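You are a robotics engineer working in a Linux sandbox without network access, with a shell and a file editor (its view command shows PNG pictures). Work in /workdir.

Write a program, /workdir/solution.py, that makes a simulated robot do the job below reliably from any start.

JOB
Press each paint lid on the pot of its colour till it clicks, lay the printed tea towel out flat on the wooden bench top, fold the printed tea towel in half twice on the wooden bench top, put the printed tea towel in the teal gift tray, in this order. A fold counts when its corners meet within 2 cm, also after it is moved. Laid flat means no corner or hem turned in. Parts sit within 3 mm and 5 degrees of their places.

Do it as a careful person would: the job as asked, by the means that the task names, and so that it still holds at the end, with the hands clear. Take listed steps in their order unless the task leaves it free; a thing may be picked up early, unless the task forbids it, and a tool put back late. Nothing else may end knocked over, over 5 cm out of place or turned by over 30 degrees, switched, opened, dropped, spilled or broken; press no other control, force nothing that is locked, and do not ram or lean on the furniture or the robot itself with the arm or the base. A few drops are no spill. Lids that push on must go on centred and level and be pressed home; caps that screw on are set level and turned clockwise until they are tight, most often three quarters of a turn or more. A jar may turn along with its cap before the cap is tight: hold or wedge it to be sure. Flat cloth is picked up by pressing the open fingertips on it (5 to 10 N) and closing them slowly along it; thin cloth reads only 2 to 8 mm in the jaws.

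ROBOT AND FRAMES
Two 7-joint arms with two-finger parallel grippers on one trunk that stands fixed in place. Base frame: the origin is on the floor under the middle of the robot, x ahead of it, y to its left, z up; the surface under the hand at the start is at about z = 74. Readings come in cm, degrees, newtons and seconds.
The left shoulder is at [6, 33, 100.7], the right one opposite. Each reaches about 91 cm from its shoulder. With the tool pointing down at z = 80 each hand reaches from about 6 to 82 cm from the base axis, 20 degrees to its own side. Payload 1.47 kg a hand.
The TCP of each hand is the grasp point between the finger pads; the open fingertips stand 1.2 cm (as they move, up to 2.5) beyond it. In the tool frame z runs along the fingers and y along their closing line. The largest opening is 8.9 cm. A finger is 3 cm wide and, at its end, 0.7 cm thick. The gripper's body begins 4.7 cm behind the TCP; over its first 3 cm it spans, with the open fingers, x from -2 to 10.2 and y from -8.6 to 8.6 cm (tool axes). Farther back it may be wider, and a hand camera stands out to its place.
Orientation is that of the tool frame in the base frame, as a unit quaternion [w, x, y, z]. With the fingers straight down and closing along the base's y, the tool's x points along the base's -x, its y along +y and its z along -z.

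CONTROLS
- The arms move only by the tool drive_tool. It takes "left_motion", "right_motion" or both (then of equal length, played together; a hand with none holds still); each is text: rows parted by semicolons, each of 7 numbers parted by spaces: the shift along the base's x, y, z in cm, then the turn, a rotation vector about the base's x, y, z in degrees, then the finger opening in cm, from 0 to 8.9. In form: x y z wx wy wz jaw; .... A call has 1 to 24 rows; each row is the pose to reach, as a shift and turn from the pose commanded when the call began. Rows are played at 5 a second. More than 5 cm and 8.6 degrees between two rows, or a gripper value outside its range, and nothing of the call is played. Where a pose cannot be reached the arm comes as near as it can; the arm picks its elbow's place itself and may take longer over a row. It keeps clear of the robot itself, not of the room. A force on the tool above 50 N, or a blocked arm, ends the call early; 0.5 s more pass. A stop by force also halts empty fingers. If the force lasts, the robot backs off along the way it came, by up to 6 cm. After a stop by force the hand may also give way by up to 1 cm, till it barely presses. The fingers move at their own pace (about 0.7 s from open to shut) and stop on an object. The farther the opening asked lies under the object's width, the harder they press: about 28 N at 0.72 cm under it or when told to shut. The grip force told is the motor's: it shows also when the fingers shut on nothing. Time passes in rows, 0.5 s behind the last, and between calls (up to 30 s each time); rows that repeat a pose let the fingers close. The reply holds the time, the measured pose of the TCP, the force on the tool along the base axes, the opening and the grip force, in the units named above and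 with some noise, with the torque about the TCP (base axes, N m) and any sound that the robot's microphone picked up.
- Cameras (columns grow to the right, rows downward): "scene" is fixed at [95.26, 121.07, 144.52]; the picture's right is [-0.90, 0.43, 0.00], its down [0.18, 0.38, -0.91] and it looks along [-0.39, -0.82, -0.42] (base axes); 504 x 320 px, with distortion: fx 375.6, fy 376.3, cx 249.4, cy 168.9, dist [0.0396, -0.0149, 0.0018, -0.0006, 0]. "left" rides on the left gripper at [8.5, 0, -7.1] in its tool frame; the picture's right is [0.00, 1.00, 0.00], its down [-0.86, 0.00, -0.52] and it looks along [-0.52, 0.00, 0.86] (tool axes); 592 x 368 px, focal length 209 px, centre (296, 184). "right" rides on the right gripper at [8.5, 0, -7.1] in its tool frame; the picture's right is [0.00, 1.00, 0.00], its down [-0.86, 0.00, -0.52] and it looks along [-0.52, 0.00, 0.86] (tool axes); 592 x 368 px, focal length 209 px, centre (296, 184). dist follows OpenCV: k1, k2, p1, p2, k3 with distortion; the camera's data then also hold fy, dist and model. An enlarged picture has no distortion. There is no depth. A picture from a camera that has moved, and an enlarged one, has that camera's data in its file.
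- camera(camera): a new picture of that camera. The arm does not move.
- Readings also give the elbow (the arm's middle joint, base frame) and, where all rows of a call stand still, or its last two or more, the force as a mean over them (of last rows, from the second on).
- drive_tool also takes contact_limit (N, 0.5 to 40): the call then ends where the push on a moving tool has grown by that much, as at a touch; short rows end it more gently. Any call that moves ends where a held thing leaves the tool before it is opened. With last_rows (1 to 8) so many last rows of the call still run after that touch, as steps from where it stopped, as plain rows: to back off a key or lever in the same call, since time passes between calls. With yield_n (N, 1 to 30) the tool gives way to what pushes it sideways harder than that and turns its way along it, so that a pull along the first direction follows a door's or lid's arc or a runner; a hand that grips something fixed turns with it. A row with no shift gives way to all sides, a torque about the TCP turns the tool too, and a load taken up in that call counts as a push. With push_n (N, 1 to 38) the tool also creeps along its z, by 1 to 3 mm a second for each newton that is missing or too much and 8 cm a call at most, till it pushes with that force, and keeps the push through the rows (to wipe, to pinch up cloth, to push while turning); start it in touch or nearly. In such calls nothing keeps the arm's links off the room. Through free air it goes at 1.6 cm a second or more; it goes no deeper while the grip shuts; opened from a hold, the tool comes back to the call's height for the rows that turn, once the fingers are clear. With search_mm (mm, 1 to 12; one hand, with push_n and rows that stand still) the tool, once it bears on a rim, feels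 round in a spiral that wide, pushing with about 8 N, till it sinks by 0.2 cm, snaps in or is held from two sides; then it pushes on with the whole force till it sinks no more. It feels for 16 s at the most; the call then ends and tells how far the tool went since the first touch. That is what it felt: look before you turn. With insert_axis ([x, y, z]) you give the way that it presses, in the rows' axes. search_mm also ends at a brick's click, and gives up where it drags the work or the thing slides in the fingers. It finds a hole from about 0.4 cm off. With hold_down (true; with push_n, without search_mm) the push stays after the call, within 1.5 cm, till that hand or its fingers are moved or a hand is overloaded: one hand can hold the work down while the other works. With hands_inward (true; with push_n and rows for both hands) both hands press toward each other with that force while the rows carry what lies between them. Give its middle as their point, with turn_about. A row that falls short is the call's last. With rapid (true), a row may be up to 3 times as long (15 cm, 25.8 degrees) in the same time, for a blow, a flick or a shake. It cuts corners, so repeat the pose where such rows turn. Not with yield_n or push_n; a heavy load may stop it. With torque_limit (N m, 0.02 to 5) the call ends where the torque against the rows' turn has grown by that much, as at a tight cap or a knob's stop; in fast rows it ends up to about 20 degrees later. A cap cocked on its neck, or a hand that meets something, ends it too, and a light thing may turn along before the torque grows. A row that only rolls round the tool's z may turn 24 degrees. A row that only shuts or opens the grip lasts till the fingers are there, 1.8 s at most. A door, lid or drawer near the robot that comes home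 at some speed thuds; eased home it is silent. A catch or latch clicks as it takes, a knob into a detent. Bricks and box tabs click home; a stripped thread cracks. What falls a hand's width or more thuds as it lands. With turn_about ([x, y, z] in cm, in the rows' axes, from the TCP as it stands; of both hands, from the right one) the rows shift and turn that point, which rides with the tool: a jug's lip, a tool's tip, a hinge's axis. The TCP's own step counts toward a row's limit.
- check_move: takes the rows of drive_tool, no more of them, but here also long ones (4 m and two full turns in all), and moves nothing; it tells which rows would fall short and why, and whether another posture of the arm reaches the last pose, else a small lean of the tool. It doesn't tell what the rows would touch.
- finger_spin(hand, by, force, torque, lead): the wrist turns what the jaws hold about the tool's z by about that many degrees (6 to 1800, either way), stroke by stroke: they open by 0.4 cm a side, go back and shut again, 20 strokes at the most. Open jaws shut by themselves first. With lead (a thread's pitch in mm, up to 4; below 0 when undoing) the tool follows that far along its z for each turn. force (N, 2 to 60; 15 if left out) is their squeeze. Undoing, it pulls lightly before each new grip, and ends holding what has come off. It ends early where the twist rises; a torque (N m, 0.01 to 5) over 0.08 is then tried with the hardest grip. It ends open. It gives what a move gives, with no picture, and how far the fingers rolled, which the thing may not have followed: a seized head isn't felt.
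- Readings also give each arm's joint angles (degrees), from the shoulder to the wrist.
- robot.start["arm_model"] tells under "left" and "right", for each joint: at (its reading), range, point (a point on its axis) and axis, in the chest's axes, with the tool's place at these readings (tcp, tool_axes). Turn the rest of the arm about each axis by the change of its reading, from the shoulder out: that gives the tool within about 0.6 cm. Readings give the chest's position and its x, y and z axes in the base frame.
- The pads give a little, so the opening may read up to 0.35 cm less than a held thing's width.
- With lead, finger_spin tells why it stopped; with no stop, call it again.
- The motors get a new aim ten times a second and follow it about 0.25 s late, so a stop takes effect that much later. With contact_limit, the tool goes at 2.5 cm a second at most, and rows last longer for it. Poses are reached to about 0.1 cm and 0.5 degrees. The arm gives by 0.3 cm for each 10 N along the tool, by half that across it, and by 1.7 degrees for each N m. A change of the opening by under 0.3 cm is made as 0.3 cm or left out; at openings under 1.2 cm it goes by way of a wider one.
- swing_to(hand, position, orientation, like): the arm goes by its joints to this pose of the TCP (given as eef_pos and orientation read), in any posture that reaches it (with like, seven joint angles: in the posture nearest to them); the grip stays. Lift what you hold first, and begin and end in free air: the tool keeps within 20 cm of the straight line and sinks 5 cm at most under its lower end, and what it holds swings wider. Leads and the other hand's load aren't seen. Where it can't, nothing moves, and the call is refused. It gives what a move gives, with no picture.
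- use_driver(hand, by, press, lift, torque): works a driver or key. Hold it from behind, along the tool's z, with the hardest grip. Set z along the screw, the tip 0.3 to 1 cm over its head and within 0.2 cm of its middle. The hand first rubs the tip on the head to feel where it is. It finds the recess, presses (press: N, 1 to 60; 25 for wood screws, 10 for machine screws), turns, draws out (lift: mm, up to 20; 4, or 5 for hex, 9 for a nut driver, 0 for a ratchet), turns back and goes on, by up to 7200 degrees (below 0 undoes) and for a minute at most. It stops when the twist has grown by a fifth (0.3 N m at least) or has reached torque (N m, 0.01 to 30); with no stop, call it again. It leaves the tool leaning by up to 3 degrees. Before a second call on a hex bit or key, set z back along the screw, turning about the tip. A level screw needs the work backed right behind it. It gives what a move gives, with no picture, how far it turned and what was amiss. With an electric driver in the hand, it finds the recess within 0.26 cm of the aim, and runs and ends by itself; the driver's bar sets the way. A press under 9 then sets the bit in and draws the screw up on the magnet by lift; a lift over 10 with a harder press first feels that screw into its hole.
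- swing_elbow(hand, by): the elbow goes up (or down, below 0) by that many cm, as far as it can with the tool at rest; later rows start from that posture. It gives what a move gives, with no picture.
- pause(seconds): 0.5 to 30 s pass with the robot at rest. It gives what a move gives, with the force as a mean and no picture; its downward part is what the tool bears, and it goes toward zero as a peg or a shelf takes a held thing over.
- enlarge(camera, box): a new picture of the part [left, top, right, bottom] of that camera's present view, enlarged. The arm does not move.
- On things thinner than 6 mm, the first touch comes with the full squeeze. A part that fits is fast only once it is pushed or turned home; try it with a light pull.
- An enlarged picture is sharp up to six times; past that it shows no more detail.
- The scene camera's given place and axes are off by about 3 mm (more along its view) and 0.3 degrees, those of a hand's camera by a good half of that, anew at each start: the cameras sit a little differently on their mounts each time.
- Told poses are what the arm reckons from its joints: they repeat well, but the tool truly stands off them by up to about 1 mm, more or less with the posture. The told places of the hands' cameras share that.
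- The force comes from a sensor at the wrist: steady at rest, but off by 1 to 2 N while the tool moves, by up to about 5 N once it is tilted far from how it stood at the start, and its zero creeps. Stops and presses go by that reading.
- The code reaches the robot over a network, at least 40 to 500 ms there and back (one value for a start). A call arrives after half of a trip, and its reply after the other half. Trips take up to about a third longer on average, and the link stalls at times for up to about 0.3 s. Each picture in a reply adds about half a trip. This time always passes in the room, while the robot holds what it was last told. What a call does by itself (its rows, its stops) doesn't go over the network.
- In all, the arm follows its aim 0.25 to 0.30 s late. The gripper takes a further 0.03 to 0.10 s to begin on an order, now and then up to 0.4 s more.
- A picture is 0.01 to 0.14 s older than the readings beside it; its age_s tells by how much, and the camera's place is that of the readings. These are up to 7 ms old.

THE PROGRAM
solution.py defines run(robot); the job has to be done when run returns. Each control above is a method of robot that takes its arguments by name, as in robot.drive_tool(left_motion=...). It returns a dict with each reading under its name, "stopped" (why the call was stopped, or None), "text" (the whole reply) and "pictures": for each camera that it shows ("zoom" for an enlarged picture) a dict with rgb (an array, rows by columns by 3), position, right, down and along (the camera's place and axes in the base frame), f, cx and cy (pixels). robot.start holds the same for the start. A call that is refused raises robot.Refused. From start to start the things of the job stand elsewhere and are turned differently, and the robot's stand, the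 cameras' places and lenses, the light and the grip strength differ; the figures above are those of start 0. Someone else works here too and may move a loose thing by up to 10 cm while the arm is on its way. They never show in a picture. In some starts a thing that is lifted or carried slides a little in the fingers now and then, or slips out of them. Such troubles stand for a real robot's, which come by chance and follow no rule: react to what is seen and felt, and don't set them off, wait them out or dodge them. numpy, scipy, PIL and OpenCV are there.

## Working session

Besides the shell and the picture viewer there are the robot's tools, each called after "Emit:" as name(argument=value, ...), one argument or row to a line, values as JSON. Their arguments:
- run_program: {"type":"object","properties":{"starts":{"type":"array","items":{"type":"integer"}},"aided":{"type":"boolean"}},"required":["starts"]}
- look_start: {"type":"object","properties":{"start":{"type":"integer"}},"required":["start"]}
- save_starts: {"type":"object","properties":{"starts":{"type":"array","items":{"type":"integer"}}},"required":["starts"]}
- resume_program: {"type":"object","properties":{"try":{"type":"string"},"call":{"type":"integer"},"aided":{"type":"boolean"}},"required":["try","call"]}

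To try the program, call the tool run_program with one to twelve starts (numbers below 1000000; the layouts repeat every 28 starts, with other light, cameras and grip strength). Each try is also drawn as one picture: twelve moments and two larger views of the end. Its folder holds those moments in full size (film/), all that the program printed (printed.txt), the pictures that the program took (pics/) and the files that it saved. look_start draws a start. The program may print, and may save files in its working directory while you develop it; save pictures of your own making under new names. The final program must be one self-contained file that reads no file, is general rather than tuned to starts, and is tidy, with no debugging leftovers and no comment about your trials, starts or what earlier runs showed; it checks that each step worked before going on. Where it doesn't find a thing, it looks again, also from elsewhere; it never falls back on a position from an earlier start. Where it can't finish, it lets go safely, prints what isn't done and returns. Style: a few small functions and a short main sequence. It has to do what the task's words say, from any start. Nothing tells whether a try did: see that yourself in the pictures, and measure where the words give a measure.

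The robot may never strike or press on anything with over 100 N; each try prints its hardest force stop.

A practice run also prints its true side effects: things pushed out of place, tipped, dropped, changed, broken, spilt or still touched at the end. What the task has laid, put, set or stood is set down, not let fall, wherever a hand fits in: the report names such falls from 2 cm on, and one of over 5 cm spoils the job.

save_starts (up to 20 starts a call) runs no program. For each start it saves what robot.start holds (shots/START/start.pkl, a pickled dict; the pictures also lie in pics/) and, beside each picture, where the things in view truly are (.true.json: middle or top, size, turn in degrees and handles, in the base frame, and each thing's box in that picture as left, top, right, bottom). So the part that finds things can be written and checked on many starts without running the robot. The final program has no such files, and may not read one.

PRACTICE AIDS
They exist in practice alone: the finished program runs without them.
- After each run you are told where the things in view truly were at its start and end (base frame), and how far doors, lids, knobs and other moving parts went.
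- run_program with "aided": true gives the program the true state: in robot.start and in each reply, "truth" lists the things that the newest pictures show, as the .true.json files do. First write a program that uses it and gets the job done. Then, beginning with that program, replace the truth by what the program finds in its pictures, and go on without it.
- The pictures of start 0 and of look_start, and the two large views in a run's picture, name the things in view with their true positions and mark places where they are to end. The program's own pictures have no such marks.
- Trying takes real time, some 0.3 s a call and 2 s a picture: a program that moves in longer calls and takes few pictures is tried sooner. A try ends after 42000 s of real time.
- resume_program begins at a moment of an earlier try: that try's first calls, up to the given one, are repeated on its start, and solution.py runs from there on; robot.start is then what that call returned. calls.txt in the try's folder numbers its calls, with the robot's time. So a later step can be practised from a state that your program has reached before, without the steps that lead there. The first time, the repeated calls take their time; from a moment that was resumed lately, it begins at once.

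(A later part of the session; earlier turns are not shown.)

```bash
cd /workdir && cat src/cloth.py
```

```text
X, Y = np.eye(2)
FACING = {"left": 270.0, "right": 90.0}
CROSSWISE = {"left": 180.0, "right": 270.0}
IN_FILE = {"left": 270.0, "right": 270.0}
BITES, GAP, HEM, INSET, LAYER = (3.0, 3.4, 3.8), 1.2, 2.1, 1.5, 0.13
RIDGE, HANG = 20.4, 13.8
LET_FALL = (1.3, 0, 0), (2, 0, 0), (2.7, 0, 0.1), (3.4, 0, 0.3), (3.4, 0, 0.8), (3.4, 0, 2), (3.4, 0, 6)
PAT_DOWN = (1.3, 0, 0), (2.3, 0, 0.5), (3.4, 0, 0.9), (3.4, 0, 0.9), (2.4, 1, 0.8), (1.4, 2, 0.2), (1.4, 2, 0), (1.4, 2, 1), (1.4, 2, 5.5)
Bite = collections.namedtuple("Bite", "xy out yaw")
Edge = collections.namedtuple("Edge", "across yaws insets layers length")
LOOSE_EDGES = [Edge(across, yaws, {"left": 2.5, "right": 2.5}, 1, LONG) for across, yaws in ((Y, FACING), (toward(22), IN_FILE))]
SINGLE_EDGE = Edge(Y, FACING, {"left": INSET, "right": INSET}, 1, LONG)
DOUBLE_EDGE = Edge(X, IN_FILE, {"left": 3.5, "right": 1.8}, 2, SHORT)


def right_of(v):
    return vec(v[1], -v[0])


def raised(p, by):
    return p + vec(0, 0, by, 0, 0, 0)


def level_reach(hand, p):
    """The pose, leaning as far as it takes to reach it, but so that both fingertips stay on one level."""
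    way = toward(p[3]) * np.sign(toward(p[3]) @ (p[:2] - SHOULDER[hand][:2]))
    p = p.copy()
    for _ in range(15):
        if stretch(hand, p) > 63.8:
            p += vec(0, 0, 0.04, 0, *(2 * way))
    return reachable(hand, p, 64.2)


def abreast(middle, height, span, yaws=FACING, across=Y, reach=reachable):
    """Poses for both hands; across points from the right one to the left one."""
    return {h: reach(h, pose(middle + SIDE[h] * across * span / 2, TOP + height, yaws[h] + heading(across) - 90)) for h in HANDS}


def leaning(lean):
    """A way to reach that starts from this lean."""
    def reach(hand, p):
        return level_reach(hand, p + vec(0, 0, 0, 0, *lean))
    return reach


def paired(*place):
    """Poses for both hands that lean alike, so that the wrists keep apart."""
    return abreast(*place, reach=leaning(abreast(*place)["left"][4:]))


def over(hand, xy, height, yaw=180.0):
    return {hand: reachable(hand, pose(xy, TOP + height, yaw))}


def apart(bot):
    return norm(bot.pose("left")[:3] - bot.pose("right")[:3])


def carry(bot, *stations, **options):
    """Takes the hands through the stations and makes sure that they got there."""
    stopped = bot.follow({h: [s[h] for s in stations] for h in stations[0]}, **options)["stopped"]
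    if stopped or any(norm(bot.pose(h)[:3] - p[:3]) > 2.5 for h, p in stations[-1].items()):
        raise Setback(stopped or "a hand fell short")


class Bench:
    """The bench's near edge, the tray, and the middle of the free lane to the right of it."""

    def __init__(self, bot):
        self.bot = bot
        for xy in ((48, 25), (40, 40), (55, 30), (45, 15)):
            self.post = over("left", xy, 42)
            carry(bot, self.post, jaw=OPEN)
            pic = bot.look("left")
            if self.find_tray(pic):
                break
        else:
            raise Setback("the tray is not to be seen")
        self.lane = np.clip(0, self.tray[1] - 45, self.tray[1] - 39)
        scene = Scene(pic, TOP, ((10, self.lane - 5), (60, self.lane + 22)))
        self.edge = np.median(scene.xy[np.argmax(ndi.binary_opening(scene.wood, iterations=3) | scene.cloth, 0), 0, 0])
        self.area = vec(self.edge, self.lane - 27), vec(self.edge + 76, self.tray[1] + 24)

    def find_tray(self, *pics):
        """The tray is what shows teal both on the level of its rim and on that of its foot."""
        levels = [(Scene(pic, TOP), Scene(pic, TOP + TRAY_HEIGHT)) for pic in pics]
        teal = ndi.binary_opening(np.any([foot.teal & rim.teal for foot, rim in levels], 0), iterations=2)
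        if not teal.any():
            return False
        middle, size, angle = cv2.minAreaRect(np.float32(levels[0][0].xy[largest(ndi.binary_dilation(teal, iterations=20), teal) & teal]))
        log("TRAYSEEN", vec(*middle), vec(*size), angle, TRUTH.get("towel tray", {}).get("top"), TRUTH.get("towel tray", {}).get("yaw"))
        if abs(np.sort(size) - TRAY_SIZE).max() > 2.5:
            return False
        self.tray, self.tray_way = vec(*middle), toward(nearest_turn(angle + 90 * (size[1] > size[0]), 90, 180))
        return True

    def free(self, xy, margin):
        """Whether these places keep that far from the bench's edge and the tray's walls."""
        beyond_wall = (abs((xy - self.tray) @ np.array([right_of(self.tray_way), self.tray_way]).T) - TRAY_SIZE / 2).max(-1)
        return (abs(beyond_wall) > margin) & (xy > self.area[0] + margin - (2.5, 0)).all(-1)

    def has_room(self, bite, opening):
        middle, half = bite.xy + bite.out * opening / 2, toward(bite.yaw + 90) * (opening / 2 + 0.3)
        return self.free(np.linspace(middle - half, middle + half), 1.9).all()

    def see(self, hand, around=None, radius=9, height=0.2):
        if around is None:
            return Scene(self.bot.look(hand), TOP + height, self.area)
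        return Scene(self.bot.look(hand), TOP + height, (np.maximum(around - radius, self.area[0]), around + radius), 0.1 if radius < 15 else 0.2)

    def overview(self):
        carry(self.bot, self.post | over("right", (self.edge + 27, self.lane - 6.5), 38, 90), jaw=OPEN)
        self.find_tray(self.bot.look("left"))
        return self.see("right")

    def ends_below(self, guesses, across):
        """Each hand's close view of its end of an edge, and the way from the right one to the left one."""
        seen = {h: self.see(h, xy, height=0.3).ends(across)[h] for h, xy in guesses.items()}
        return seen, unit(seen["left"] - seen["right"])


def pinch(bot, bench, bites, opening, thickness, base=0.0, force=7):
    """One fingertip holds the cloth down at the bite; the other comes from farther out, that much lower, and ploughs it up."""
    def touching(bite, jaw):
        height = base + thickness * (1 - min(jaw, 3) / 6)
        return pose(bite.xy + bite.out * jaw / 2, TOP + 0.05 + height, bite.yaw, -bite.out * np.degrees(thickness / max(jaw, 3)))

    def at(h, jaw):
        hardest = max((raised(touching(bites[h], j), 2) for j in (0, 3, opening)), key=lambda p: stretch(h, p))
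        return advance(touching(bites[h], jaw) + level_reach(h, hardest) - hardest, TIP - tip_length(jaw))

    if not all(bench.has_room(bite, opening) for bite in bites.values()):
        raise Setback("no room for the fingers")
    carry(bot, *({h: reachable(h, raised(at(h, opening), z), 64.2) for h in bites} for z in (8, 3.5, 1.5)), jaw=opening)
    zero = {h: bot.force(h)[2] for h in bites}
    carry(bot, {h: at(h, opening) for h in bites}, step=0.4)
    for _ in range(4):
        press = {h: bot.force(h)[2] - zero[h] for h in bites}
        give = {h: vec(0, 0, np.clip((press[h] - force) / 33, -force / 30, 0.6)) for h in bites}
        if min(press.values()) > 1.5:
            break
        bot.play({h: [[*give[h], 0, 0, 0, opening]] for h in bites})
    log("PRESS", *press.values())
    if max(press.values()) > 35:
        raise Setback("the fingers stand on something")
    bot.play({h: [[*(tcp(at(h, jaw)) - tcp(at(h, opening)) + give[h]), *(rotation(at(h, jaw)) * rotation(at(h, opening)).inv()).as_rotvec(degrees=True), jaw]
                  for jaw in (*np.arange(opening, 1.3, -0.5), 0)] for h in bites})
    bot.follow({h: [level_reach(h, pose(b.xy, TOP + 2.7 + thickness, b.yaw))] for h, b in bites.items()}, step=1.5)
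    return all(0.15 < bot.width(h) < 2.5 for h in bites)


def release(bot, out, steps):
    """Opens outward only, so that the hem between the fingers falls that way; steps give opening, advance and rise."""
    rows = {}
    for h in HANDS:
        way, back = rotation(bot.pose(h)).apply([[0, 1, 0], [0, 0, -1]])
        way, back = way * np.sign(way[:2] @ out), back if back[0] < 0 else vec(0, 0, 1)
        rows[h] = [[*(way * jaw / 2 + vec(*out, 0) * ahead + back * max(rise, -way[2] * jaw)), 0, 0, 0, jaw] for jaw, ahead, rise in steps]
    bot.play(rows)


def grip_spots(bench, scene, hand):
    points = scene.xy[ndi.distance_transform_edt(scene.cloth) * scene.cell > 2.6]
    return points[bench.free(points, 5.2) & (abs(norm(points - SHOULDER[hand][:2]) - 49) < 29) & (SIDE[hand] * (points[:, 1] - bench.lane) > -20)]


def take_anywhere(bot, bench, scene, hand, away_from):
    """Pinches the top layer as far from that point as the hand can."""
    spots = grip_spots(bench, scene, hand)
    if not len(spots):
        raise Setback("the towel is out of reach")
    spot = spots[np.argmax(norm(spots - away_from))]
    yaw = heading(spot - SHOULDER[hand][:2]) + 180
    if stretch(hand, pose(spot, TOP + 3)) < 63.8:
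        yaw = nearest_turn(heading(spot - away_from) + 90, 180, 180)
    for opening in (4.0, 5.5):
        if pinch(bot, bench, {hand: Bite(spot - toward(yaw + 90) * opening / 2, toward(yaw + 90), yaw)}, opening, 0, 0.3):
            return
    raise Setback("the fingers did not get the towel")


def take_corner(bot, bench, hand, corner, depth, yaw):
    bite = Bite(corner.xy + corner.short * INSET + corner.long * depth, -corner.long, nearest_turn(heading(corner.short), yaw, 180))
    held = bench.has_room(bite, depth + GAP) and pinch(bot, bench, {hand: bite}, depth + GAP, LAYER)
    zoom(bot, [hand], "corner")
    return held


def drop_end(bot, hand):
    carry(bot, over(hand, bot.pose(hand), 2.5, bot.pose(hand)[3]), step=3)
    bot.play({hand: [[0, 0, rise, 0, 0, 0, 3.5] for rise in (0, 3, 7)]})


def fetch(bot, bench):
    """The left hand brings the towel into the lane. Returns the right hand's view of it and where it was let go."""
    for offset in (8, -12, 24):
        carry(bot, over("left", bench.tray + (15, offset), 30, 270) | over("right", (bench.edge + 22, bench.lane - 32), 30, 90))
        scene = bench.see("left", height=2)
        if len(grip_spots(bench, scene, "left")):
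            break
    take_anywhere(bot, bench, scene, "left", scene.points().mean(0) + (10, 10))
    end = vec(bench.edge + 50, bench.lane + 22)
    carry(bot, over("left", bot.pose("left")[:2] - (4, 4), 36), over("left", (bench.edge + 5, bench.lane + 2), 46))
    carry(bot, over("left", end, 8), step=3.5)
    drop_end(bot, "left")
    carry(bot, bench.post | over("right", (bench.edge + 20, bench.lane + 3), 23, 90), jaw=OPEN)
    scene = bench.see("right")
    log("FETCHED", TW())
    return scene, end


def trail(bot, bench, scene, away_from):
    """The right hand drags the towel up over the bench's edge, so that a corner comes last. Returns how far it went."""
    start, end = vec(bench.edge - 5, min(bench.lane + 10, 0)), vec(bench.edge + 57, bench.lane - 13)
    take_anywhere(bot, bench, scene, "right", away_from)
    carry(bot, over("right", bot.pose("right"), 15), over("right", (bench.edge + 13, bench.lane), 50), over("right", start, 58))
    carry(bot, over("right", start, 44), over("right", (start + end) / 2, 20), over("right", end, 8), over("right", end - (17, 9), 17), step=4.2)
    bot.raise_elbow("right")
    return start, end


def take_tip(bot, bench, start, end):
    """The left hand takes the trailing corner, if that is far enough from the right one."""
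    for depth in BITES:
        carry(bot, over("left", start + (17, 0), 23, 270), jaw=OPEN)
        scene = bench.see("left", start + (17, -7), 22)
        if scene.area() < 10:
            return False
        tip = scene.farthest(start - end)
        inward = unit(scene.points()[norm(scene.points() - tip) < 8].mean(0) - tip)
        seen = [c for c in scene.corners() if norm(c.xy - tip) < 4]
        log("TIP", depth, norm(tip - end), [(np.round(c.xy, 1).tolist(), round(c.flaw, 2)) for c in scene.corners(1)], bot.width("right"), DIST(bot.pose("right")), DIST(vec(*tip, TOP)))
        if norm(tip - end) < 42:
            return False
        if take_corner(bot, bench, "left", seen[0] if seen else Corner(tip - right_of(inward) * INSET, inward, right_of(inward), 1), depth, 240):
            return True
    return False


def take_diagonal(bot, bench, scene):
    scene, end = (scene, scene.points().mean(0)) if len(grip_spots(bench, scene, "right")) else fetch(bot, bench)
    for _ in range(4):
        start, end = trail(bot, bench, scene, end)
        if take_tip(bot, bench, start, end):
            return
        carry(bot, bench.post | over("right", end - (10, 0), 6), jaw={"left": OPEN})
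        drop_end(bot, "right")
        scene = bench.overview()
    raise Setback("no two opposite corners found")


def take_ear(bot, bench):
    """Drawn over the bench's edge by its diagonal, the towel trails its other corners; the right hand changes to the one next to the left hand."""
    path = (15, 36), (-5, 46), (-5, 24), (32, 6), (38, 4.5)
    carry(bot, *(abreast(vec(bench.edge + ahead, bench.lane - 2), height, min(apart(bot), 45), dict.fromkeys(HANDS, 180)) for ahead, height in path), step=4)
    bot.play({"right": [[0, 0, rise, 0, 0, 0, 3.5] for rise in (0, 3, 7)]})
    hold = bot.pose("left")[:2]
    for depth in BITES:
        carry(bot, over("right", hold - (22, 19), 22), jaw=OPEN)
        scene = bench.see("right", hold - (24, 12), 22)
        points = scene.points()
        ear = points[np.argmax(points @ toward(155) - 3 * (norm(points - hold) - SHORT).clip(0))]
        short = unit(hold - ear)
        log("EARS", ear, norm(hold - ear), [(np.round(c.xy, 1).tolist(), round(c.flaw, 2), round(heading(c.short) - heading(short))) for c in scene.corners(1)], DIST(bot.pose("left")), DIST(vec(*ear, TOP)))
        if norm(ear - hold) < 22:
            break
        seen = [c for c in scene.corners() if norm(c.xy - ear) < 6 and c.short @ short > 0.6]
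        if take_corner(bot, bench, "right", seen[0] if seen else Corner(ear, right_of(short), short, 1), depth, 220):
            return
    raise Setback("the fingers did not get the corner")


def pull_taut(bot, bench, yaws, limit):
    """Returns the span at which the held edge is taut, and how it twists the left hand."""
    middle, span = vec(bench.edge + 14, bench.lane + 2), np.clip(apart(bot), 23, 26)
    carry(bot, abreast(middle, 27, span, yaws))
    slack, twist = bot.force("left")[1], bot.state["left_ft_torque"][2]
    while span < limit and slack - bot.force("left")[1] < 4:
        span += 2.5 if span < 27 else 1.2
        carry(bot, abreast(middle, 27, span, yaws))
    log("NOTE U%.1f/%.1f/%.2f" % (span, slack - bot.force("left")[1], bot.state["left_ft_torque"][2] - twist))
    return min(span, limit, SHORT - 2 * INSET), bot.state["left_ft_torque"][2] - twist


def edge_bites(edge, ends, depth):
    across = unit(ends["left"] - ends["right"])
    way = right_of(across)
    return {h: Bite(ends[h] - SIDE[h] * across * edge.insets[h] + way * depth, -way, edge.yaws[h] + heading(way)) for h in HANDS}


def within_grasp(bench, edge, ends):
    line = ends["left"] - ends["right"]
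    return (unit(line) @ edge.across > 0.85 and 17 < norm(line) - sum(edge.insets.values()) < SHORT
            and all(bench.has_room(bite, BITES[0] + GAP) and stretch(h, pose(bite.xy, TOP)) < 70 for h, bite in edge_bites(edge, ends, BITES[0]).items()))


def take_edge(bot, bench, scene, edge):
    """Lifts all layers of the edge by its two ends. Returns how far its hem reaches beyond the fingers."""
    def above(depth, height):
        return {h: level_reach(h, pose(b.xy, TOP + height, b.yaw)) for h, b in edge_bites(edge, ends, depth).items()}

    across = scene.axis(edge.across)
    ends = scene.ends(across)
    for depth in np.add(BITES, 0.2 * (edge.layers - 1)):
        carry(bot, above(depth, 10), jaw=OPEN)
        ends, across = bench.ends_below(ends, across)
        log("ENDS", edge.layers, depth, *ends.values(), TW())
        if not within_grasp(bench, edge, ends):
            raise Setback("the edge is out of shape")
        held = pinch(bot, bench, edge_bites(edge, ends, depth), depth + GAP, LAYER * edge.layers)
        if held and edge.layers > 1:
            carry(bot, above(depth + 4, 8), step=2.5)
            left = [bench.see(h, b.xy).cover(b.xy) for h, b in edge_bites(edge, ends, 1.5).items()]
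            log("BEHIND", left)
            held = max(left) < 0.3
        zoom(bot, HANDS, "edge")
        log("HELD", held, *[bot.width(h) for h in HANDS], TW())
        if held:
            return HEM + depth - BITES[0]
        carry(bot, above(depth - 0.6, 1.5), above(depth - 0.6, 0.25 + LAYER * edge.layers), step=1.5)
        release(bot, -right_of(across), LET_FALL)
    raise Setback("the fingers did not get the whole edge")


def set_down(bot, goal, out):
    carry(bot, *({h: p + vec(*(-back * out), rise, 0, 0, 0) for h, p in goal.items()} for back, rise in ((2, 3), (0, 1.2), (0, 0.4), (0, 0))), step=2.5)


def comb_out(bot, bench, yaws, span):
    """Hangs the towel in front of the bench, draws it up over the edge and lays it down at full length."""
    start, end = vec(bench.edge - 5, bench.lane), vec(max(bench.edge + 4.5, 27) + LONG - HEM, bench.lane)
    end[1] += np.clip(2 * (norm(end + Y * span / 2 - SHOULDER["left"][:2]) - 81.5), 0, 8)
    carry(bot, abreast(start + (15, 2), 30, span - 1, {h: (bot.pose(h)[3] + yaws[h]) / 2 for h in HANDS}), abreast(start, LONG + 2, span, yaws))
    carry(bot, *(abreast(xy, z, span, yaws) for xy, z in ((start, LONG - 10), (start + (31, 0), 7), (end - (6, 0), 4))), step=3.8)
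    set_down(bot, abreast(end, 0.85, span, yaws, Y, lambda h, p: reachable(h, p, 63.2)), X)
    release(bot, X, PAT_DOWN)


def loose_edge(bench, scene, sure):
    """A short edge that the hands can take, with so many of its ends known by the print to be corners."""
    for edge in LOOSE_EDGES if scene.area() > 0.62 * LONG * SHORT else ():
        across = scene.axis(edge.across)
        ends = scene.ends(across)
        known = sum(norm(c.xy - end) < 3 and abs(c.short @ across) > 0.8 for c in scene.corners(0.6) for end in ends.values())
        if known >= sure and within_grasp(bench, edge, ends):
            return edge


def flatten(bot, bench):
    edge = None
    for turn in range(8):
        scene = bench.overview()
        edge = loose_edge(bench, scene, 2 if edge else 1)
        log("VIEW_flat", turn, scene.lies_flat(), edge and heading(edge.across), scene.cloth.sum() * 0.04 / 1680, [(np.round(c.xy, 1).tolist(), round(c.flaw, 2)) for c in scene.corners(1)], TW())
        if (scene.lies_flat() or turn > 4 and scene.area() > LONG * SHORT) and within_grasp(bench, SINGLE_EDGE, scene.ends(scene.axis(Y))):
            return scene
        if edge:
            take_edge(bot, bench, scene, edge)
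            comb_out(bot, bench, edge.yaws, pull_taut(bot, bench, edge.yaws, SHORT - sum(edge.insets.values()))[0])
        else:
            take_diagonal(bot, bench, scene)
            take_ear(bot, bench)
            span, twist = pull_taut(bot, bench, CROSSWISE, SHORT - 2)
            comb_out(bot, bench, IN_FILE | {"left": 90 if twist < 0 and span > 25 else 270}, span)
    raise Setback("the towel does not lie flat")


def hang_up(bot, edge, place):
    """Lifts the towel clear, turns the held edge along the bench's edge and takes it to that place in front of it."""
    left, right = (bot.pose(h)[:2] for h in HANDS)
    middle, angle, span = (left + right) / 2, heading(left - right), apart(bot)
    carry(bot, *(paired(middle + (place - middle) * k, edge.length + 2 * k, span, edge.yaws, toward(angle + (90 - angle) * k)) for k in np.linspace(0, 1, 6)), step=3.5)


def fold(bot, bench, scene, edge, y, aside):
    """Draws the towel over the bench's edge by this edge, then brings that back onto the trailing one, so far to the left of it."""
    hem = take_edge(bot, bench, scene, edge)
    span, half, front = apart(bot), edge.length / 2, vec(bench.edge - 5, y)
    tail = vec(max(bench.edge + 6, 30), y)
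    hang_up(bot, edge, front)
    bot.look("scene"); log("HANG", TW())
    arc = (front, edge.length - 10), (tail + X * (1.6 * half - 2.5), half - 3), (tail + X * (half - 2), half - 4.5), (tail + X * 15, 13)
    carry(bot, *(abreast(xy, height, span, edge.yaws) for xy, height in arc), step=2.8)
    width = span + sum(edge.insets.values())
    ends, across = bench.ends_below({h: tail + SIDE[h] * Y * width / 2 for h in HANDS}, Y)
    log("TAILS", tail, *ends.values(), width, TW())
    surplus = norm(ends["left"] - ends["right"]) - width
    if abs(surplus) > 3:
        raise Setback("the lower half is out of shape")
    middle = edge_bites(edge, ends, hem)["right"].xy + across * (span / 2 + aside + surplus / 2 * (edge.layers == 1))
    carry(bot, abreast(middle + right_of(across) * 6, 7, span, edge.yaws, across), step=2.8)
    set_down(bot, abreast(middle, 0.25 + 2 * LAYER * edge.layers + V["drop"], span, edge.yaws, across, level_reach), -right_of(across))
    zoom(bot, HANDS, "down")
    log("DOWN", *[bot.pose(h)[:2] for h in HANDS], TW())
    release(bot, -right_of(across), LET_FALL)
    carry(bot, abreast(middle, 10, span, edge.yaws, across), jaw=OPEN)
    after, _ = bench.ends_below(ends, across)
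    zoom(bot, HANDS, "laid")
    log("LAID", *after.values(), TW())
    carry(bot, bench.post | over("right", tail + X * half / 2, 22), jaw=OPEN)
    bench.find_tray(bot.look("left"))
    scene = bench.see("right", height=2 * LAYER * edge.layers)
    log("FOLDED", vec(*cv2.minAreaRect(np.float32(scene.points()))[1]), scene.area(), TW())
    return scene


def draw_over(bot, rim, across, wall, floor, distance):
    """Hangs the folded towel before a rim that stands as high as wall, draws it over that and lets it go that far behind it."""
    way, radius = right_of(across), HANG - 2.4
    path = [(-3, wall + HANG + 2.5), (-3, wall + radius), *(toward(a) * radius + (0, wall) for a in (90, 60, 30)),
            (distance - 1, floor + 4.2), (distance, floor + 3), (distance, floor + V["release"])]
    stations = [abreast(rim + way * ahead, height, RIDGE, IN_FILE, across, leaning(-20 * way)) for ahead, height in path]
    carry(bot, stations[0], step=3.5)
    bot.look("scene"); log("HUNG", TW())
    carry(bot, *stations[1:], step=2.5)
    bot.look("left"); log("DOWN", TW())
    bot.play({h: [[*(way * jaw / 2), rise, 0, 0, 0, jaw] for jaw, rise in ((1.4, 0), (2, 0.2), (2.8, 0.5), (2.8, 1.5), (2.8, 3), (2.8, 6))] for h in HANDS})


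def put_in_tray(bot, bench, scene):
    across = scene.axis(Y)
    way = right_of(across)
    near, far = np.percentile(scene.points() @ way, (2, 98))
    middle = across * np.percentile(scene.points() @ across, (2, 98)).mean() + way * (near + HANG - 0.8)
    log("QUARTER", middle, far - near, heading(way))
    held = pinch(bot, bench, {h: Bite(middle + SIDE[h] * across * RIDGE / 2, way, IN_FILE[h] + heading(way)) for h in HANDS}, 5, 0.3, 0.15, 3)
    zoom(bot, HANDS, "spine")
    log("SPINEHELD", *[bot.width(h) for h in HANDS], TW())
    if not held:
        raise Setback("the fingers did not get the folded towel")
    carry(bot, *(abreast(middle - way * back, height, RIDGE, IN_FILE, across) for back, height in ((3, 9), (8, HANG), (9, HANG + 7))), step=3)
    rim = bench.tray - right_of(bench.tray_way) * TRAY_SIZE[0] / 2
    draw_over(bot, rim, bench.tray_way, TRAY_HEIGHT, 0.4, HANG + 2.4)


def let_go(bot, bench):
    """Lays down in the lane whatever the hands still hold, and lifts them clear."""
    def lift(hands):
        bot.follow({h: [reachable(h, raised(bot.pose(h), max(0, TOP + 14 - bot.pose(h)[2])) + vec(0, SIDE[h] * aside, 0, 0, 0, 0)) for aside in (0, 10)] for h in hands})

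    holding = [h for h in HANDS if bot.jaw[h] == 0 and bot.width(h) > 0.08]
    if holding and max(bot.pose(h)[2] for h in holding) > TOP + 8:
        middle = np.mean([bot.pose(h)[:2] for h in HANDS], 0)
        spread = {h: (bot.pose(h)[:2] - middle) * min(1, 45 / apart(bot)) for h in HANDS}
        bot.follow({h: [reachable(h, pose(vec(bench.edge + ahead, bench.lane + 3) + spread[h], TOP + height, bot.pose(h)[3]))
                        for ahead, height in ((16, 42), (36, 25), (36, 5))] for h in HANDS})
    bot.fingers(HANDS, 4)
    lift(HANDS)


def pack_towel(bot, bench, scene=None):
    scene = scene or flatten(bot, bench)
    scene = fold(bot, bench, scene, SINGLE_EDGE, np.clip(-16, bench.lane, bench.tray[1] - 39), -0.5)
    scene = fold(bot, bench, scene, DOUBLE_EDGE, min(bench.lane + 6, bench.tray[1] - 33), 0)
    put_in_tray(bot, bench, scene)
    carry(bot, over("left", bench.tray + (0, 2), 22, 270) | over("right", (bench.edge + 20, bench.lane - 5), 24), jaw=OPEN)
    bot.look("left"); log("END", TW())
```

```bash
cd /workdir && cat src/base.py src/geom.py src/clothsee.py
```

```text
import collections
import contextlib
import itertools

import cv2
import numpy as np
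from scipy import ndimage as ndi
from scipy.spatial.transform import Rotation as Rot

HANDS = ("left", "right")
OTHER = {"left": "right", "right": "left"}
SIDE = {"left": 1.0, "right": -1.0}
SHOULDER = {"left": np.array([6.0, 33.0, 100.7]), "right": np.array([6.0, -33.0, 100.7])}
OPEN = 8.9
TOP = 74.0
TIP = 2.45
DOWN = Rot.from_matrix(np.diag([-1.0, 1.0, -1.0]))


def vec(*a):
    return np.array(a, float)


def norm(v):
    return np.linalg.norm(v, axis=-1)


def unit(v):
    return v / max(norm(v), 1e-9)


def heading(v):
    return np.degrees(np.arctan2(v[1], v[0]))


def toward(angle):
    return vec(np.cos(np.radians(angle)), np.sin(np.radians(angle)))


def nearest_turn(angle, near, period=360):
    return near + (angle - near + period / 2) % period - period / 2


def tip_length(jaw):
    """How far the fingertips stand beyond the TCP at this opening."""
    return np.sqrt(5.5 ** 2 - (jaw / 2 - 0.9) ** 2) - 3.0


def pose(xy, z, yaw=180.0, lean=(0.0, 0.0)):
    """Fingertip place, turn about the tool and the lean of the fingers (degrees toward base x and y)."""
    return vec(xy[0], xy[1], z, yaw, lean[0], lean[1])


def rotation(p):
    return Rot.from_rotvec([p[5], -p[4], 0], degrees=True) * Rot.from_euler("z", p[3], degrees=True) * DOWN


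def pointing(p):
    tilt = np.radians(norm(p[4:]))
    return vec(*(unit(p[4:]) * np.sin(tilt)), -np.cos(tilt))


def advance(p, distance):
    return p + vec(*(distance * pointing(p)), 0, 0, 0)


def tcp(p):
    return advance(p, -TIP)[:3]


def stretch(hand, p):
    """Distance from shoulder to wrist; the straight arm spans 64.9 cm."""
    z = pointing(p)
    v = p[:3] - (24.7 + TIP) * z - SHOULDER[hand]
    return np.hypot(v @ z, norm(v - (v @ z) * z) - 7.6)


def reachable(hand, p, limit=62.5):
    """The pose, leaning toward or away from the shoulder as far as it takes to reach it."""
    p = p.copy()
    out = p[:2] - SHOULDER[hand][:2]
    p[4:] -= unit(out) * max(0, 19 - norm(out) - 0.5 * (p[2] - TOP)) / 0.3
    for _ in range(40):
        if stretch(hand, p) > limit:
            p[4:] += 2 * unit(out)
    return p


class Setback(Exception):
    """A step did not work; the scene has to be looked at again."""


class Bot:
    def __init__(self, robot):
        self.robot = robot
        self.state = robot.start
        self.jaw = {h: min(OPEN, robot.start[h + "_width"]) if robot.start[h + "_finger_force"] < 3 else 0.0 for h in HANDS}

    def pose(self, h):
        w, x, y, z = self.state[h + "_orientation"]
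        turn = Rot.from_quat([x, y, z, w])
        z = turn.apply([0, 0, 1])
        lean = unit(z[:2]) * np.degrees(np.arccos(np.clip(-z[2], -1, 1)))
        ahead = (Rot.from_rotvec([lean[1], -lean[0], 0], degrees=True).inv() * turn).apply([-1, 0, 0])
        tip = vec(*self.state[h + "_eef_pos"]) + TIP * z
        wound = 180 + SIDE[h] * self.state[h + "_joint angles"][6] + heading(tip - SHOULDER[h])
        return pose(tip, tip[2], nearest_turn(heading(ahead), wound), lean)

    def force(self, h):
        return vec(*self.state[h + "_wrist_force"])

    def width(self, h):
        return self.state[h + "_width"]

    def heard(self, *sounds):
        return any(s in line for line in self.state["text"].splitlines() if line.startswith("heard") for s in sounds)

    def play(self, rows, **options):
        text = {h + "_motion": "; ".join(" ".join("%.3f" % v for v in r) for r in rs) for h, rs in rows.items()}
        self.state = self.robot.drive_tool(**text, **options)
        self.jaw.update({h: rs[-1][6] for h, rs in rows.items()})
        return self.state

    def follow(self, paths, jaw=None, step=4.5, turn=8.0, **options):
        """Move the hands together through their lists of poses."""
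        dense = {h: [self.pose(h)] for h in paths}
        count = 0
        for goals in zip(*paths.values()):
            legs = {h: (dense[h][-1], g) for h, g in zip(paths, goals)}
            n = int(max(max(norm(b[:3] - a[:3]) / step, norm(tcp(b) - tcp(a)) / 4.7, norm(b[3:] - a[3:]) / turn) for a, b in legs.values())) + 1
            while max((rotation(a + (b - a) * (i + 1) / n) * rotation(a + (b - a) * i / n).inv()).magnitude() for a, b in legs.values() for i in (0, n - 1)) > np.radians(turn + 0.4):
                n += 1
            for h, (a, b) in legs.items():
                dense[h] += [a + (b - a) * i / n for i in range(1, n + 1)]
            count += n
        jaws = jaw if isinstance(jaw, dict) else dict.fromkeys(paths, jaw)
        for first in range(0, count, 24):
            rows = {}
            for h, ps in dense.items():
                j = self.jaw[h] if jaws.get(h) is None else jaws[h]
                rows[h] = [[*(tcp(p) - tcp(ps[first])), *(rotation(p) * rotation(ps[first]).inv()).as_rotvec(degrees=True), j] for p in ps[first + 1:first + 25]]
            if self.play(rows, **options)["stopped"]:
                break
        return self.state

    def go(self, h, *poses, **kw):
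        return self.follow({h: poses}, **kw)

    def settle(self, h, goal):
        for _ in range(4):
            if norm(self.pose(h)[:2] - goal[:2]) > 0.04:
                self.go(h, goal)

    def shift(self, h, by, **kw):
        return self.go(h, self.pose(h) + vec(*by, 0, 0, 0), **kw)

    def fingers(self, hands, *jaws, **options):
        return self.play({h: [[0, 0, 0, 0, 0, 0, j] for j in jaws] for h in hands}, **options)

    def raise_elbow(self, h):
        with contextlib.suppress(self.robot.Refused):
            self.state = self.robot.swing_elbow(hand=h, by=10)

    def look(self, cam, box=None):
        if box is None:
            return self.robot.camera(camera=cam)["pictures"][cam]
        return self.robot.enlarge(camera=cam, box=[int(round(b)) for b in box])["pictures"]["zoom"]


def project(pic, points):
    d = np.asarray(points, float) - pic["position"]
    depth = np.maximum(d @ pic["along"], 1e-3)
    return np.stack([pic["cx"] + pic["f"] * (d @ pic["right"]) / depth,
                     pic["cy"] + pic["f"] * (d @ pic["down"]) / depth], -1) - 0.5


def locate(pic, pixels, z):
    """Where the rays of these pixels meet the level plane at height z."""
    px = np.asarray(pixels, float) + 0.5
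    ray = (pic["along"] + (px[..., :1] - pic["cx"]) / pic["f"] * pic["right"]
           + (px[..., 1:] - pic["cy"]) / pic["f"] * pic["down"])
    return pic["position"] + ray * (z - pic["position"][2]) / np.minimum(ray[..., 2:], -1e-3)


def sample(image, pixels):
    px = np.float32(pixels)
    return cv2.remap(image, px[..., 0], px[..., 1], cv2.INTER_LINEAR)


def lab(rgb):
    return cv2.cvtColor(np.float32(rgb) / 255, cv2.COLOR_RGB2Lab)


class Plan:
    """A picture redrawn as seen from above on the level z; rows run along x, columns along y."""

    def __init__(self, pic, z, low, high, cell):
        self.low, self.cell = np.asarray(low, float), cell
        x, y = np.meshgrid(*(np.arange(a, b, cell) for a, b in zip(low, high)), indexing="ij")
        self.xy = np.dstack([x, y])
        px = project(pic, np.dstack([x, y, np.full(x.shape, z)]))
        self.rgb = sample(np.float32(pic["rgb"]), px)
        self.seen = sample(np.ones(pic["rgb"].shape[:2], np.float32), px) > 0.99

    def around(self, image, radius):
        """The image's values at this distance from each cell, in 16 directions."""
        shifts = [toward(a) * radius / self.cell for a in np.arange(16) * 22.5]
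        return np.array([cv2.warpAffine(image, np.float32([[1, 0, -v], [0, 1, -u]]), image.shape[1::-1]) for u, v in shifts])

    def peaks(self, score, least, apart):
        """Cells where the score peaks, the best one last."""
        top = (score == ndi.maximum_filter(score, int(2 * apart / self.cell))) & (score > least)
        return sorted(zip(*np.nonzero(top)), key=lambda i: score[i])


def maximise(score, guess, spread, rounds=12, count=300):
    """Cross-entropy search; score rates a whole array of candidates at once."""
    random = np.random.default_rng(0)
    best, cover = np.asarray(guess, float), np.diag(np.square(spread, dtype=float))
    for _ in range(rounds):
        tries = np.vstack([best, random.multivariate_normal(best, cover, count)])
        elite = tries[np.argsort(-score(tries))[:count // 8]]
        cover = 0.3 * cover + 0.7 * np.cov(elite.T)
        best = elite[0]
    return best


LONG, SHORT = 48.0, 35.0
STARS = np.array([(2.67 + 10.67 * i, 3.5 + 7 * j) for i in range(2) for j in range(2)])
HEARTS = np.array([(8, 7), (8, 14), (18.67, 7)])
TRAY_SIZE, TRAY_HEIGHT = vec(22.5, 30), 3.5
BENCH_AREA = (10, -70), (105, 75)
Corner = collections.namedtuple("Corner", "xy long short flaw")


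def largest(mask, weight=None):
    """The connected part of the mask that holds the most weight."""
    parts, count = ndi.label(mask)
    totals = ndi.sum(mask if weight is None else weight, parts, range(1, count + 1))
    return parts == 1 + np.argmax(totals) if count and max(totals) > 0 else mask & False


def flooded(rgb, inside, outside):
    """The inside, grown up to the sharpest edges that part it from the outside."""
    return cv2.watershed(np.uint8(rgb), np.int32(np.where(inside, 2, outside))) == 2


def shades(rgb):
    return np.moveaxis(np.log(cv2.GaussianBlur(np.float32(rgb), (0, 0), 0.8) + 5), -1, 0)


def wood_colour(pic):
    """Warmth (red over blue) and blue of the bench top, which is the warmest large thing in the picture."""
    r, g, b = shades(pic["rgb"])
    brown = (r > 4.3) & (abs(r - b - 0.42) < 0.22) & (abs(r - g - 0.24) < 0.12)
    if not brown.any():
        raise Setback("the bench is not to be seen")
    wood = brown & (r - b > np.percentile((r - b)[brown], 90) - 0.12)
    return np.median((r - b)[wood]), np.median(b[wood])


class Scene(Plan):
    """Wood, tray and towel as one picture shows them on the level z."""

    def __init__(self, pic, z=TOP, area=BENCH_AREA, cell=0.2):
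        super().__init__(pic, z, *area, cell)
        r, g, b = shades(self.rgb)
        warmth, blue = wood_colour(pic)
        self.clear = self.seen & (np.maximum(r, b) > 4.3)
        self.wood = self.clear & (r - b > warmth - 0.15) & (r - g < 0.45)
        self.teal = self.seen & (g - r > 0.35) & (b - g < 0.3)
        stars = self.clear & (b - g > 0.2) & (b - r > 0.3) & (g - r < 1.3 * (b - g))
        hearts = self.clear & (r - g > 0.4) & (r - g > 2.8 * (g - b))
        blue = np.median(b[self.wood]) if self.wood.mean() > 0.1 else blue
        paleness = np.where(self.clear & (r - b < warmth - 0.1) & (g - r < 0.2), (warmth - r + b).clip(max=0.4) + b - blue, 0)
        pale, marks = paleness > 0.8, stars | hearts
        sure = ndi.binary_closing(pale | marks, iterations=2)
        cloth = ndi.binary_opening(sure | flooded(self.rgb, sure, paleness < 0.25) & (paleness > 0.45), iterations=2)
        self.cloth = ndi.binary_fill_holes(largest(cloth, pale & ndi.maximum_filter(marks, int(5 / cell))))
        self.stars, self.hearts = self.middles(self.clear & (b - g > 0.12) & (b - r > 0.18)), self.middles(hearts)

    def middles(self, marks):
        _, _, stats, middles = cv2.connectedComponentsWithStats(np.uint8(marks & self.cloth))
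        return self.low + self.cell * middles[1:, ::-1][stats[1:, -1] * self.cell ** 2 > 1.3]

    def area(self):
        return self.cloth.sum() * self.cell ** 2

    def points(self):
        if self.area() < 4:
            raise Setback("the towel is not to be seen")
        return self.xy[self.cloth]

    def farthest(self, direction):
        return self.points()[np.argmax(self.points() @ direction)]

    def axis(self, near):
        """The way of the outline's sides that is nearest to this one."""
        return toward(nearest_turn(cv2.minAreaRect(np.float32(self.points()))[2], heading(near), 90))

    def at(self, mask, xy):
        return ndi.map_coordinates(mask, ((np.atleast_2d(xy) - self.low) / self.cell).T, order=0)

    def cover(self, xy):
        return self.cloth[norm(self.xy - xy) < 1.2].mean()

    def corner(self, u, v, near=None):
        """The corner of the outline between the sides that face u and v."""
        points = self.points()
        points = points[norm(points - (self.farthest(u + v) if near is None else near)) < 3.5]
        return u * np.percentile(points @ u, 98) + v * np.percentile(points @ v, 98)

    def ends(self, across):
        """The ends of the side that runs this way from the right hand to the left one."""
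        return {h: self.corner(-right_of(across), SIDE[h] * across) for h in HANDS}

    def frames(self):
        """For each star, taken as a corner star, the corner that the print implies and the ways of its long and short edge."""
        for star, heart, turn in itertools.product(self.stars, self.hearts, (1, -1)):
            if 5.2 < norm(heart - star) < 7.4:
                angle = heading(heart - star) - turn * heading(HEARTS[0] - STARS[0])
                axes = np.array([toward(angle), toward(angle + 90 * turn)])
                pairs = [(due, min(seen - star, key=lambda mark: norm(mark - due)))
                         for marks, seen in ((STARS[1:], self.stars), (HEARTS, self.hearts)) for due in (marks - STARS[0]) @ axes]
                angle += np.mean([nearest_turn(heading(mark) - heading(due), 0) for due, mark in pairs if norm(mark - due) < 1.7])
                axes = np.array([toward(angle), toward(angle + 90 * turn)])
                yield star - STARS[0] @ axes, axes

    def flaw(self, xy, axes):
        """How much the outline differs from a square corner here; the tip weighs most."""
        spots = np.mgrid[-3:5:0.25, -3:5:0.25].reshape(2, -1).T
        depth, places = spots.min(1), xy + spots @ axes
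        wrong = np.where(depth > 0, ~self.at(self.cloth, places), self.at(self.cloth | ~self.seen, places))
        return np.sum(wrong * (abs(depth) > 0.6) / (1 + norm(spots) / 2)) / 16

    def corners(self, limit=0.25):
        """The towel's own corners that lie open on the bench."""
        found = []
        for c in sorted((Corner(xy, *axes, self.flaw(xy, axes)) for xy, axes in self.frames()), key=lambda c: c.flaw):
            if c.flaw < limit and all(norm(c.xy - f.xy) > 6 for f in found):
                found.append(c._replace(xy=self.corner(-c.long, -c.short, c.xy)))
        return found

    def tips(self):
        """The four ends of the outline's diagonals, in order round it."""
        return np.array([self.farthest(toward(heading(self.axis((1, 0))) + a)) for a in (45, 135, 225, 315)])

    def lies_flat(self):
        """Whether the whole print shows, with full sides and a margin beyond each corner star."""
        if len(self.stars) < 25 or self.area() < LONG * SHORT:
            return False
        sides = list(zip(self.tips(), np.roll(self.tips(), -1, 0), (LONG, SHORT, LONG, SHORT)))
        gaps = ndi.distance_transform_edt(~self.cloth) * self.cell
        return all(norm(a - b) > full - 2 and self.at(gaps, np.linspace(a, b)).max() < 1.6 and norm(self.stars - a).min() > 2.8 for a, b, full in sides)
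```

```bash
cd /workdir && cat src/dev.py src/devcloth.py src/e9.py src/e16.py && cat tools/lg.sh tools/err.py
```

```text
import os as _os, time as _time, json as _json, traceback as _tb
try:
    START = int(_os.getcwd().split("start")[-1].split("_")[0])
except ValueError:
    START = -1
TRUTH = {}
CAP = [4500]


def log(*a):
    a = [np.round(x, 2).tolist() if isinstance(x, (np.ndarray, float, np.floating)) else x for x in a]
    if START < 0:
        print(*a)
        return
    with open("log.txt", "a") as f:
        print(*a, file=f)


class Spy:
    """Logs every call."""
    def __init__(self, robot):
        self._r = robot
        self.start = robot.start
        self.n = 0
        self.k = 0
        self.t0 = _time.time()
        TRUTH.update({t["name"]: t for t in robot.start.get("truth", [])})
        self.Refused = robot.Refused

    def __getattr__(self, name):
        f = getattr(self._r, name)

        def call(**kw):
            if _time.time() - self.t0 > CAP[0]:
                raise TimeoutError("cap")
            try:
                rep = f(**kw)
            except Exception as e:
                log("EXC", name, kw, repr(e))
                raise
            self.n += 1
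            TRUTH.update({t["name"]: t for t in rep.get("truth", [])})
            head = "#%d [%.0f]" % (self.n, _time.time() - self.t0)
            if name in ("camera", "enlarge"):
                tw = {t["name"]: t for t in rep.get("truth", [])}.get("printed tea towel", {})
                log(head, "PIC", self.k, *kw.values(), tw.get("own_corners", ""), tw.get("lies_open", ""), tw.get("top_z", ""))
                if "truth" in rep:
                    _json.dump(rep["truth"], open("truth%03d.json" % self.k, "w"))
                self.k += 1
            elif "time_s" in rep:
                b = Bot.__new__(Bot); b.state = rep
                hs = [h for h in HANDS if h + "_motion" in kw or kw.get("hand") == h]
                known = ("eef_pos", "orientation", "wrist_force", "ft_torque", "width", "finger_force", "joint angles", "elbow", "mean force", "joints allow")
                extra = [l for l in rep["text"].split("\n") if not l.startswith(("chest", "time_s", "stopped")) and not any(k in l.split(":")[0] for k in known)]
                log(head, "t=%.1f" % rep["time_s"], "" if name == "drive_tool" else name,
                    *["%s n=%d %s F%s w%.2f j7=%d |" % (h[0], kw.get(h + "_motion", "").count(";") + 1, np.round(b.pose(h), 2).tolist(), b.force(h).tolist(), b.width(h), rep[h + "_joint angles"][6]) for h in hs],
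                    {k: v for k, v in kw.items() if "motion" not in k} or "", (rep["stopped"] or "")[:160], extra or "")
            return rep
        return call


V = {"drop": 0.0, "release": 1.8}


def TW():
    t = TRUTH.get("printed tea towel", {})
    if "own_corners" not in t:
        return ""
    c = np.array(t["own_corners"])
    return "TW " + " ".join("(%.1f %.1f %.1f)" % (p[0], p[1], p[2] - 74) for p in c) + " xy %.1f xyz %.1f open %s top %.1f" % (
        norm((c[:, None] - c)[..., :2]).max(), norm(c[:, None] - c).max(), t.get("lies_open"), t["top_z"] - 74)


def DIST(p):
    return norm(np.array(TRUTH.get("printed tea towel", {}).get("own_corners", [[0, 0, 0]])) - p[:3]).round(1)


def zoom(bot, hands, tag):
    for h in hands:
        bot.look(h, (166, 130, 426, 292))
    log("Z_" + tag, *[bot.width(h) for h in hands])


def GOOD_ENOUGH(turn):
    return turn >= 3 and TRUTH.get("printed tea towel", {}).get("lies_open", 0) >= 0.93

STARTS = [85, 88, 91, 97, 104, 108, 109, 111, 86, 102, 99, 107]

def main(robot):
    bot = Bot(Spy(robot))
    k = STARTS.index(START) if START in STARTS else 0
    V.update(drop=[0, 0.6][k % 2])
    log("VARIANT", V)
    bench = Bench(bot)
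    log("BENCH", bench.edge, bench.lane, TRUTH["wooden bench top"]["top"][0] - 40)
    paints = PaintSet(bot)
    if any(t["centre"][1] > bench.lane - 23 for n, t in TRUTH.items() if "paint lid" in n):
        paints.survey(COLOURS)
    for colour in [c for c, p in paints.lids.items() if p[1] > bench.lane - 23]:
        for yaw in (180, 180, 260):
            try:
                shut_pot(bot, paints, colour, yaw)
                break
            except Setback as trouble:
                log("SETBACK", colour, trouble)
                paints.lids.pop(colour, None)
    for _ in range(4):
        try:
            pack_towel(bot, bench)
            break
        except Setback as trouble:
            log("SETBACK", trouble, [f.name for f in _tb.extract_tb(trouble.__traceback__)][2:])
            let_go(bot, bench)


def run(robot):
    try:
        main(robot)
    except Exception:
        log(_tb.format_exc())


def run(robot):
    try:
        bot = Bot(Spy(robot))
        bench = Bench(bot)
        V.update(lean=30, drop=0.3)
        pack_towel(bot, bench, bench.overview())
    except Exception:
        log(_tb.format_exc())
#!/bin/sh
# lg.sh RUN_startS [regex]: notes of a try without the move lines
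grep -vE "^(#[0-9]+ \[[0-9]+\] (t=|PIC)|TRAYSEEN|Z_)" /workdir/runs/$1/log.txt | grep -E "${2:-.}" | sed 's/np.float64//g; s/TW //; s/\], \[/ | /g; s/[][,]//g' | cut -c1-${3:-200}
# err.py RUN starts KEYS : corners relative to their mean, in own order
import sys,re,numpy as np
for s in sys.argv[2].split(','):
    print('==',s)
    for l in open(f'/workdir/runs/{sys.argv[1]}_start{s}/log.txt'):
        if re.match(sys.argv[3],l) and 'TW (' in l:
            c=np.array([list(map(float,t.split())) for t in re.findall(r'\(([-\d. ]+)\)',l.split('TW')[1])])
            d=np.linalg.norm(c[:,None]-c,axis=-1)
            head=' '.join(l.split('TW')[0].split()[:3])[:22] if 'HELD' in l or 'RIDGE' in l else l.split()[0]
            if d.max()<12:
                r=c-np.r_[c[:,:2].mean(0),c[:,2].min()]
                print('%-22s'%head,' '.join('(%4.1f %4.1f %3.1f)'%tuple(p) for p in r),'xy %.1f 3d %.1f'%(np.linalg.norm((c[:,None]-c)[...,:2],axis=-1).max(),d.max()))
            elif d[0,3]<12 or d[1,2]<12:
                print('%-22s'%head,'0-3 (%4.1f %4.1f %4.1f) y%.0f  1-2 (%4.1f %4.1f %4.1f) y%.0f'%(*(c[0]-c[3]),c[0,1],*(c[1]-c[2]),c[1,1]))
```

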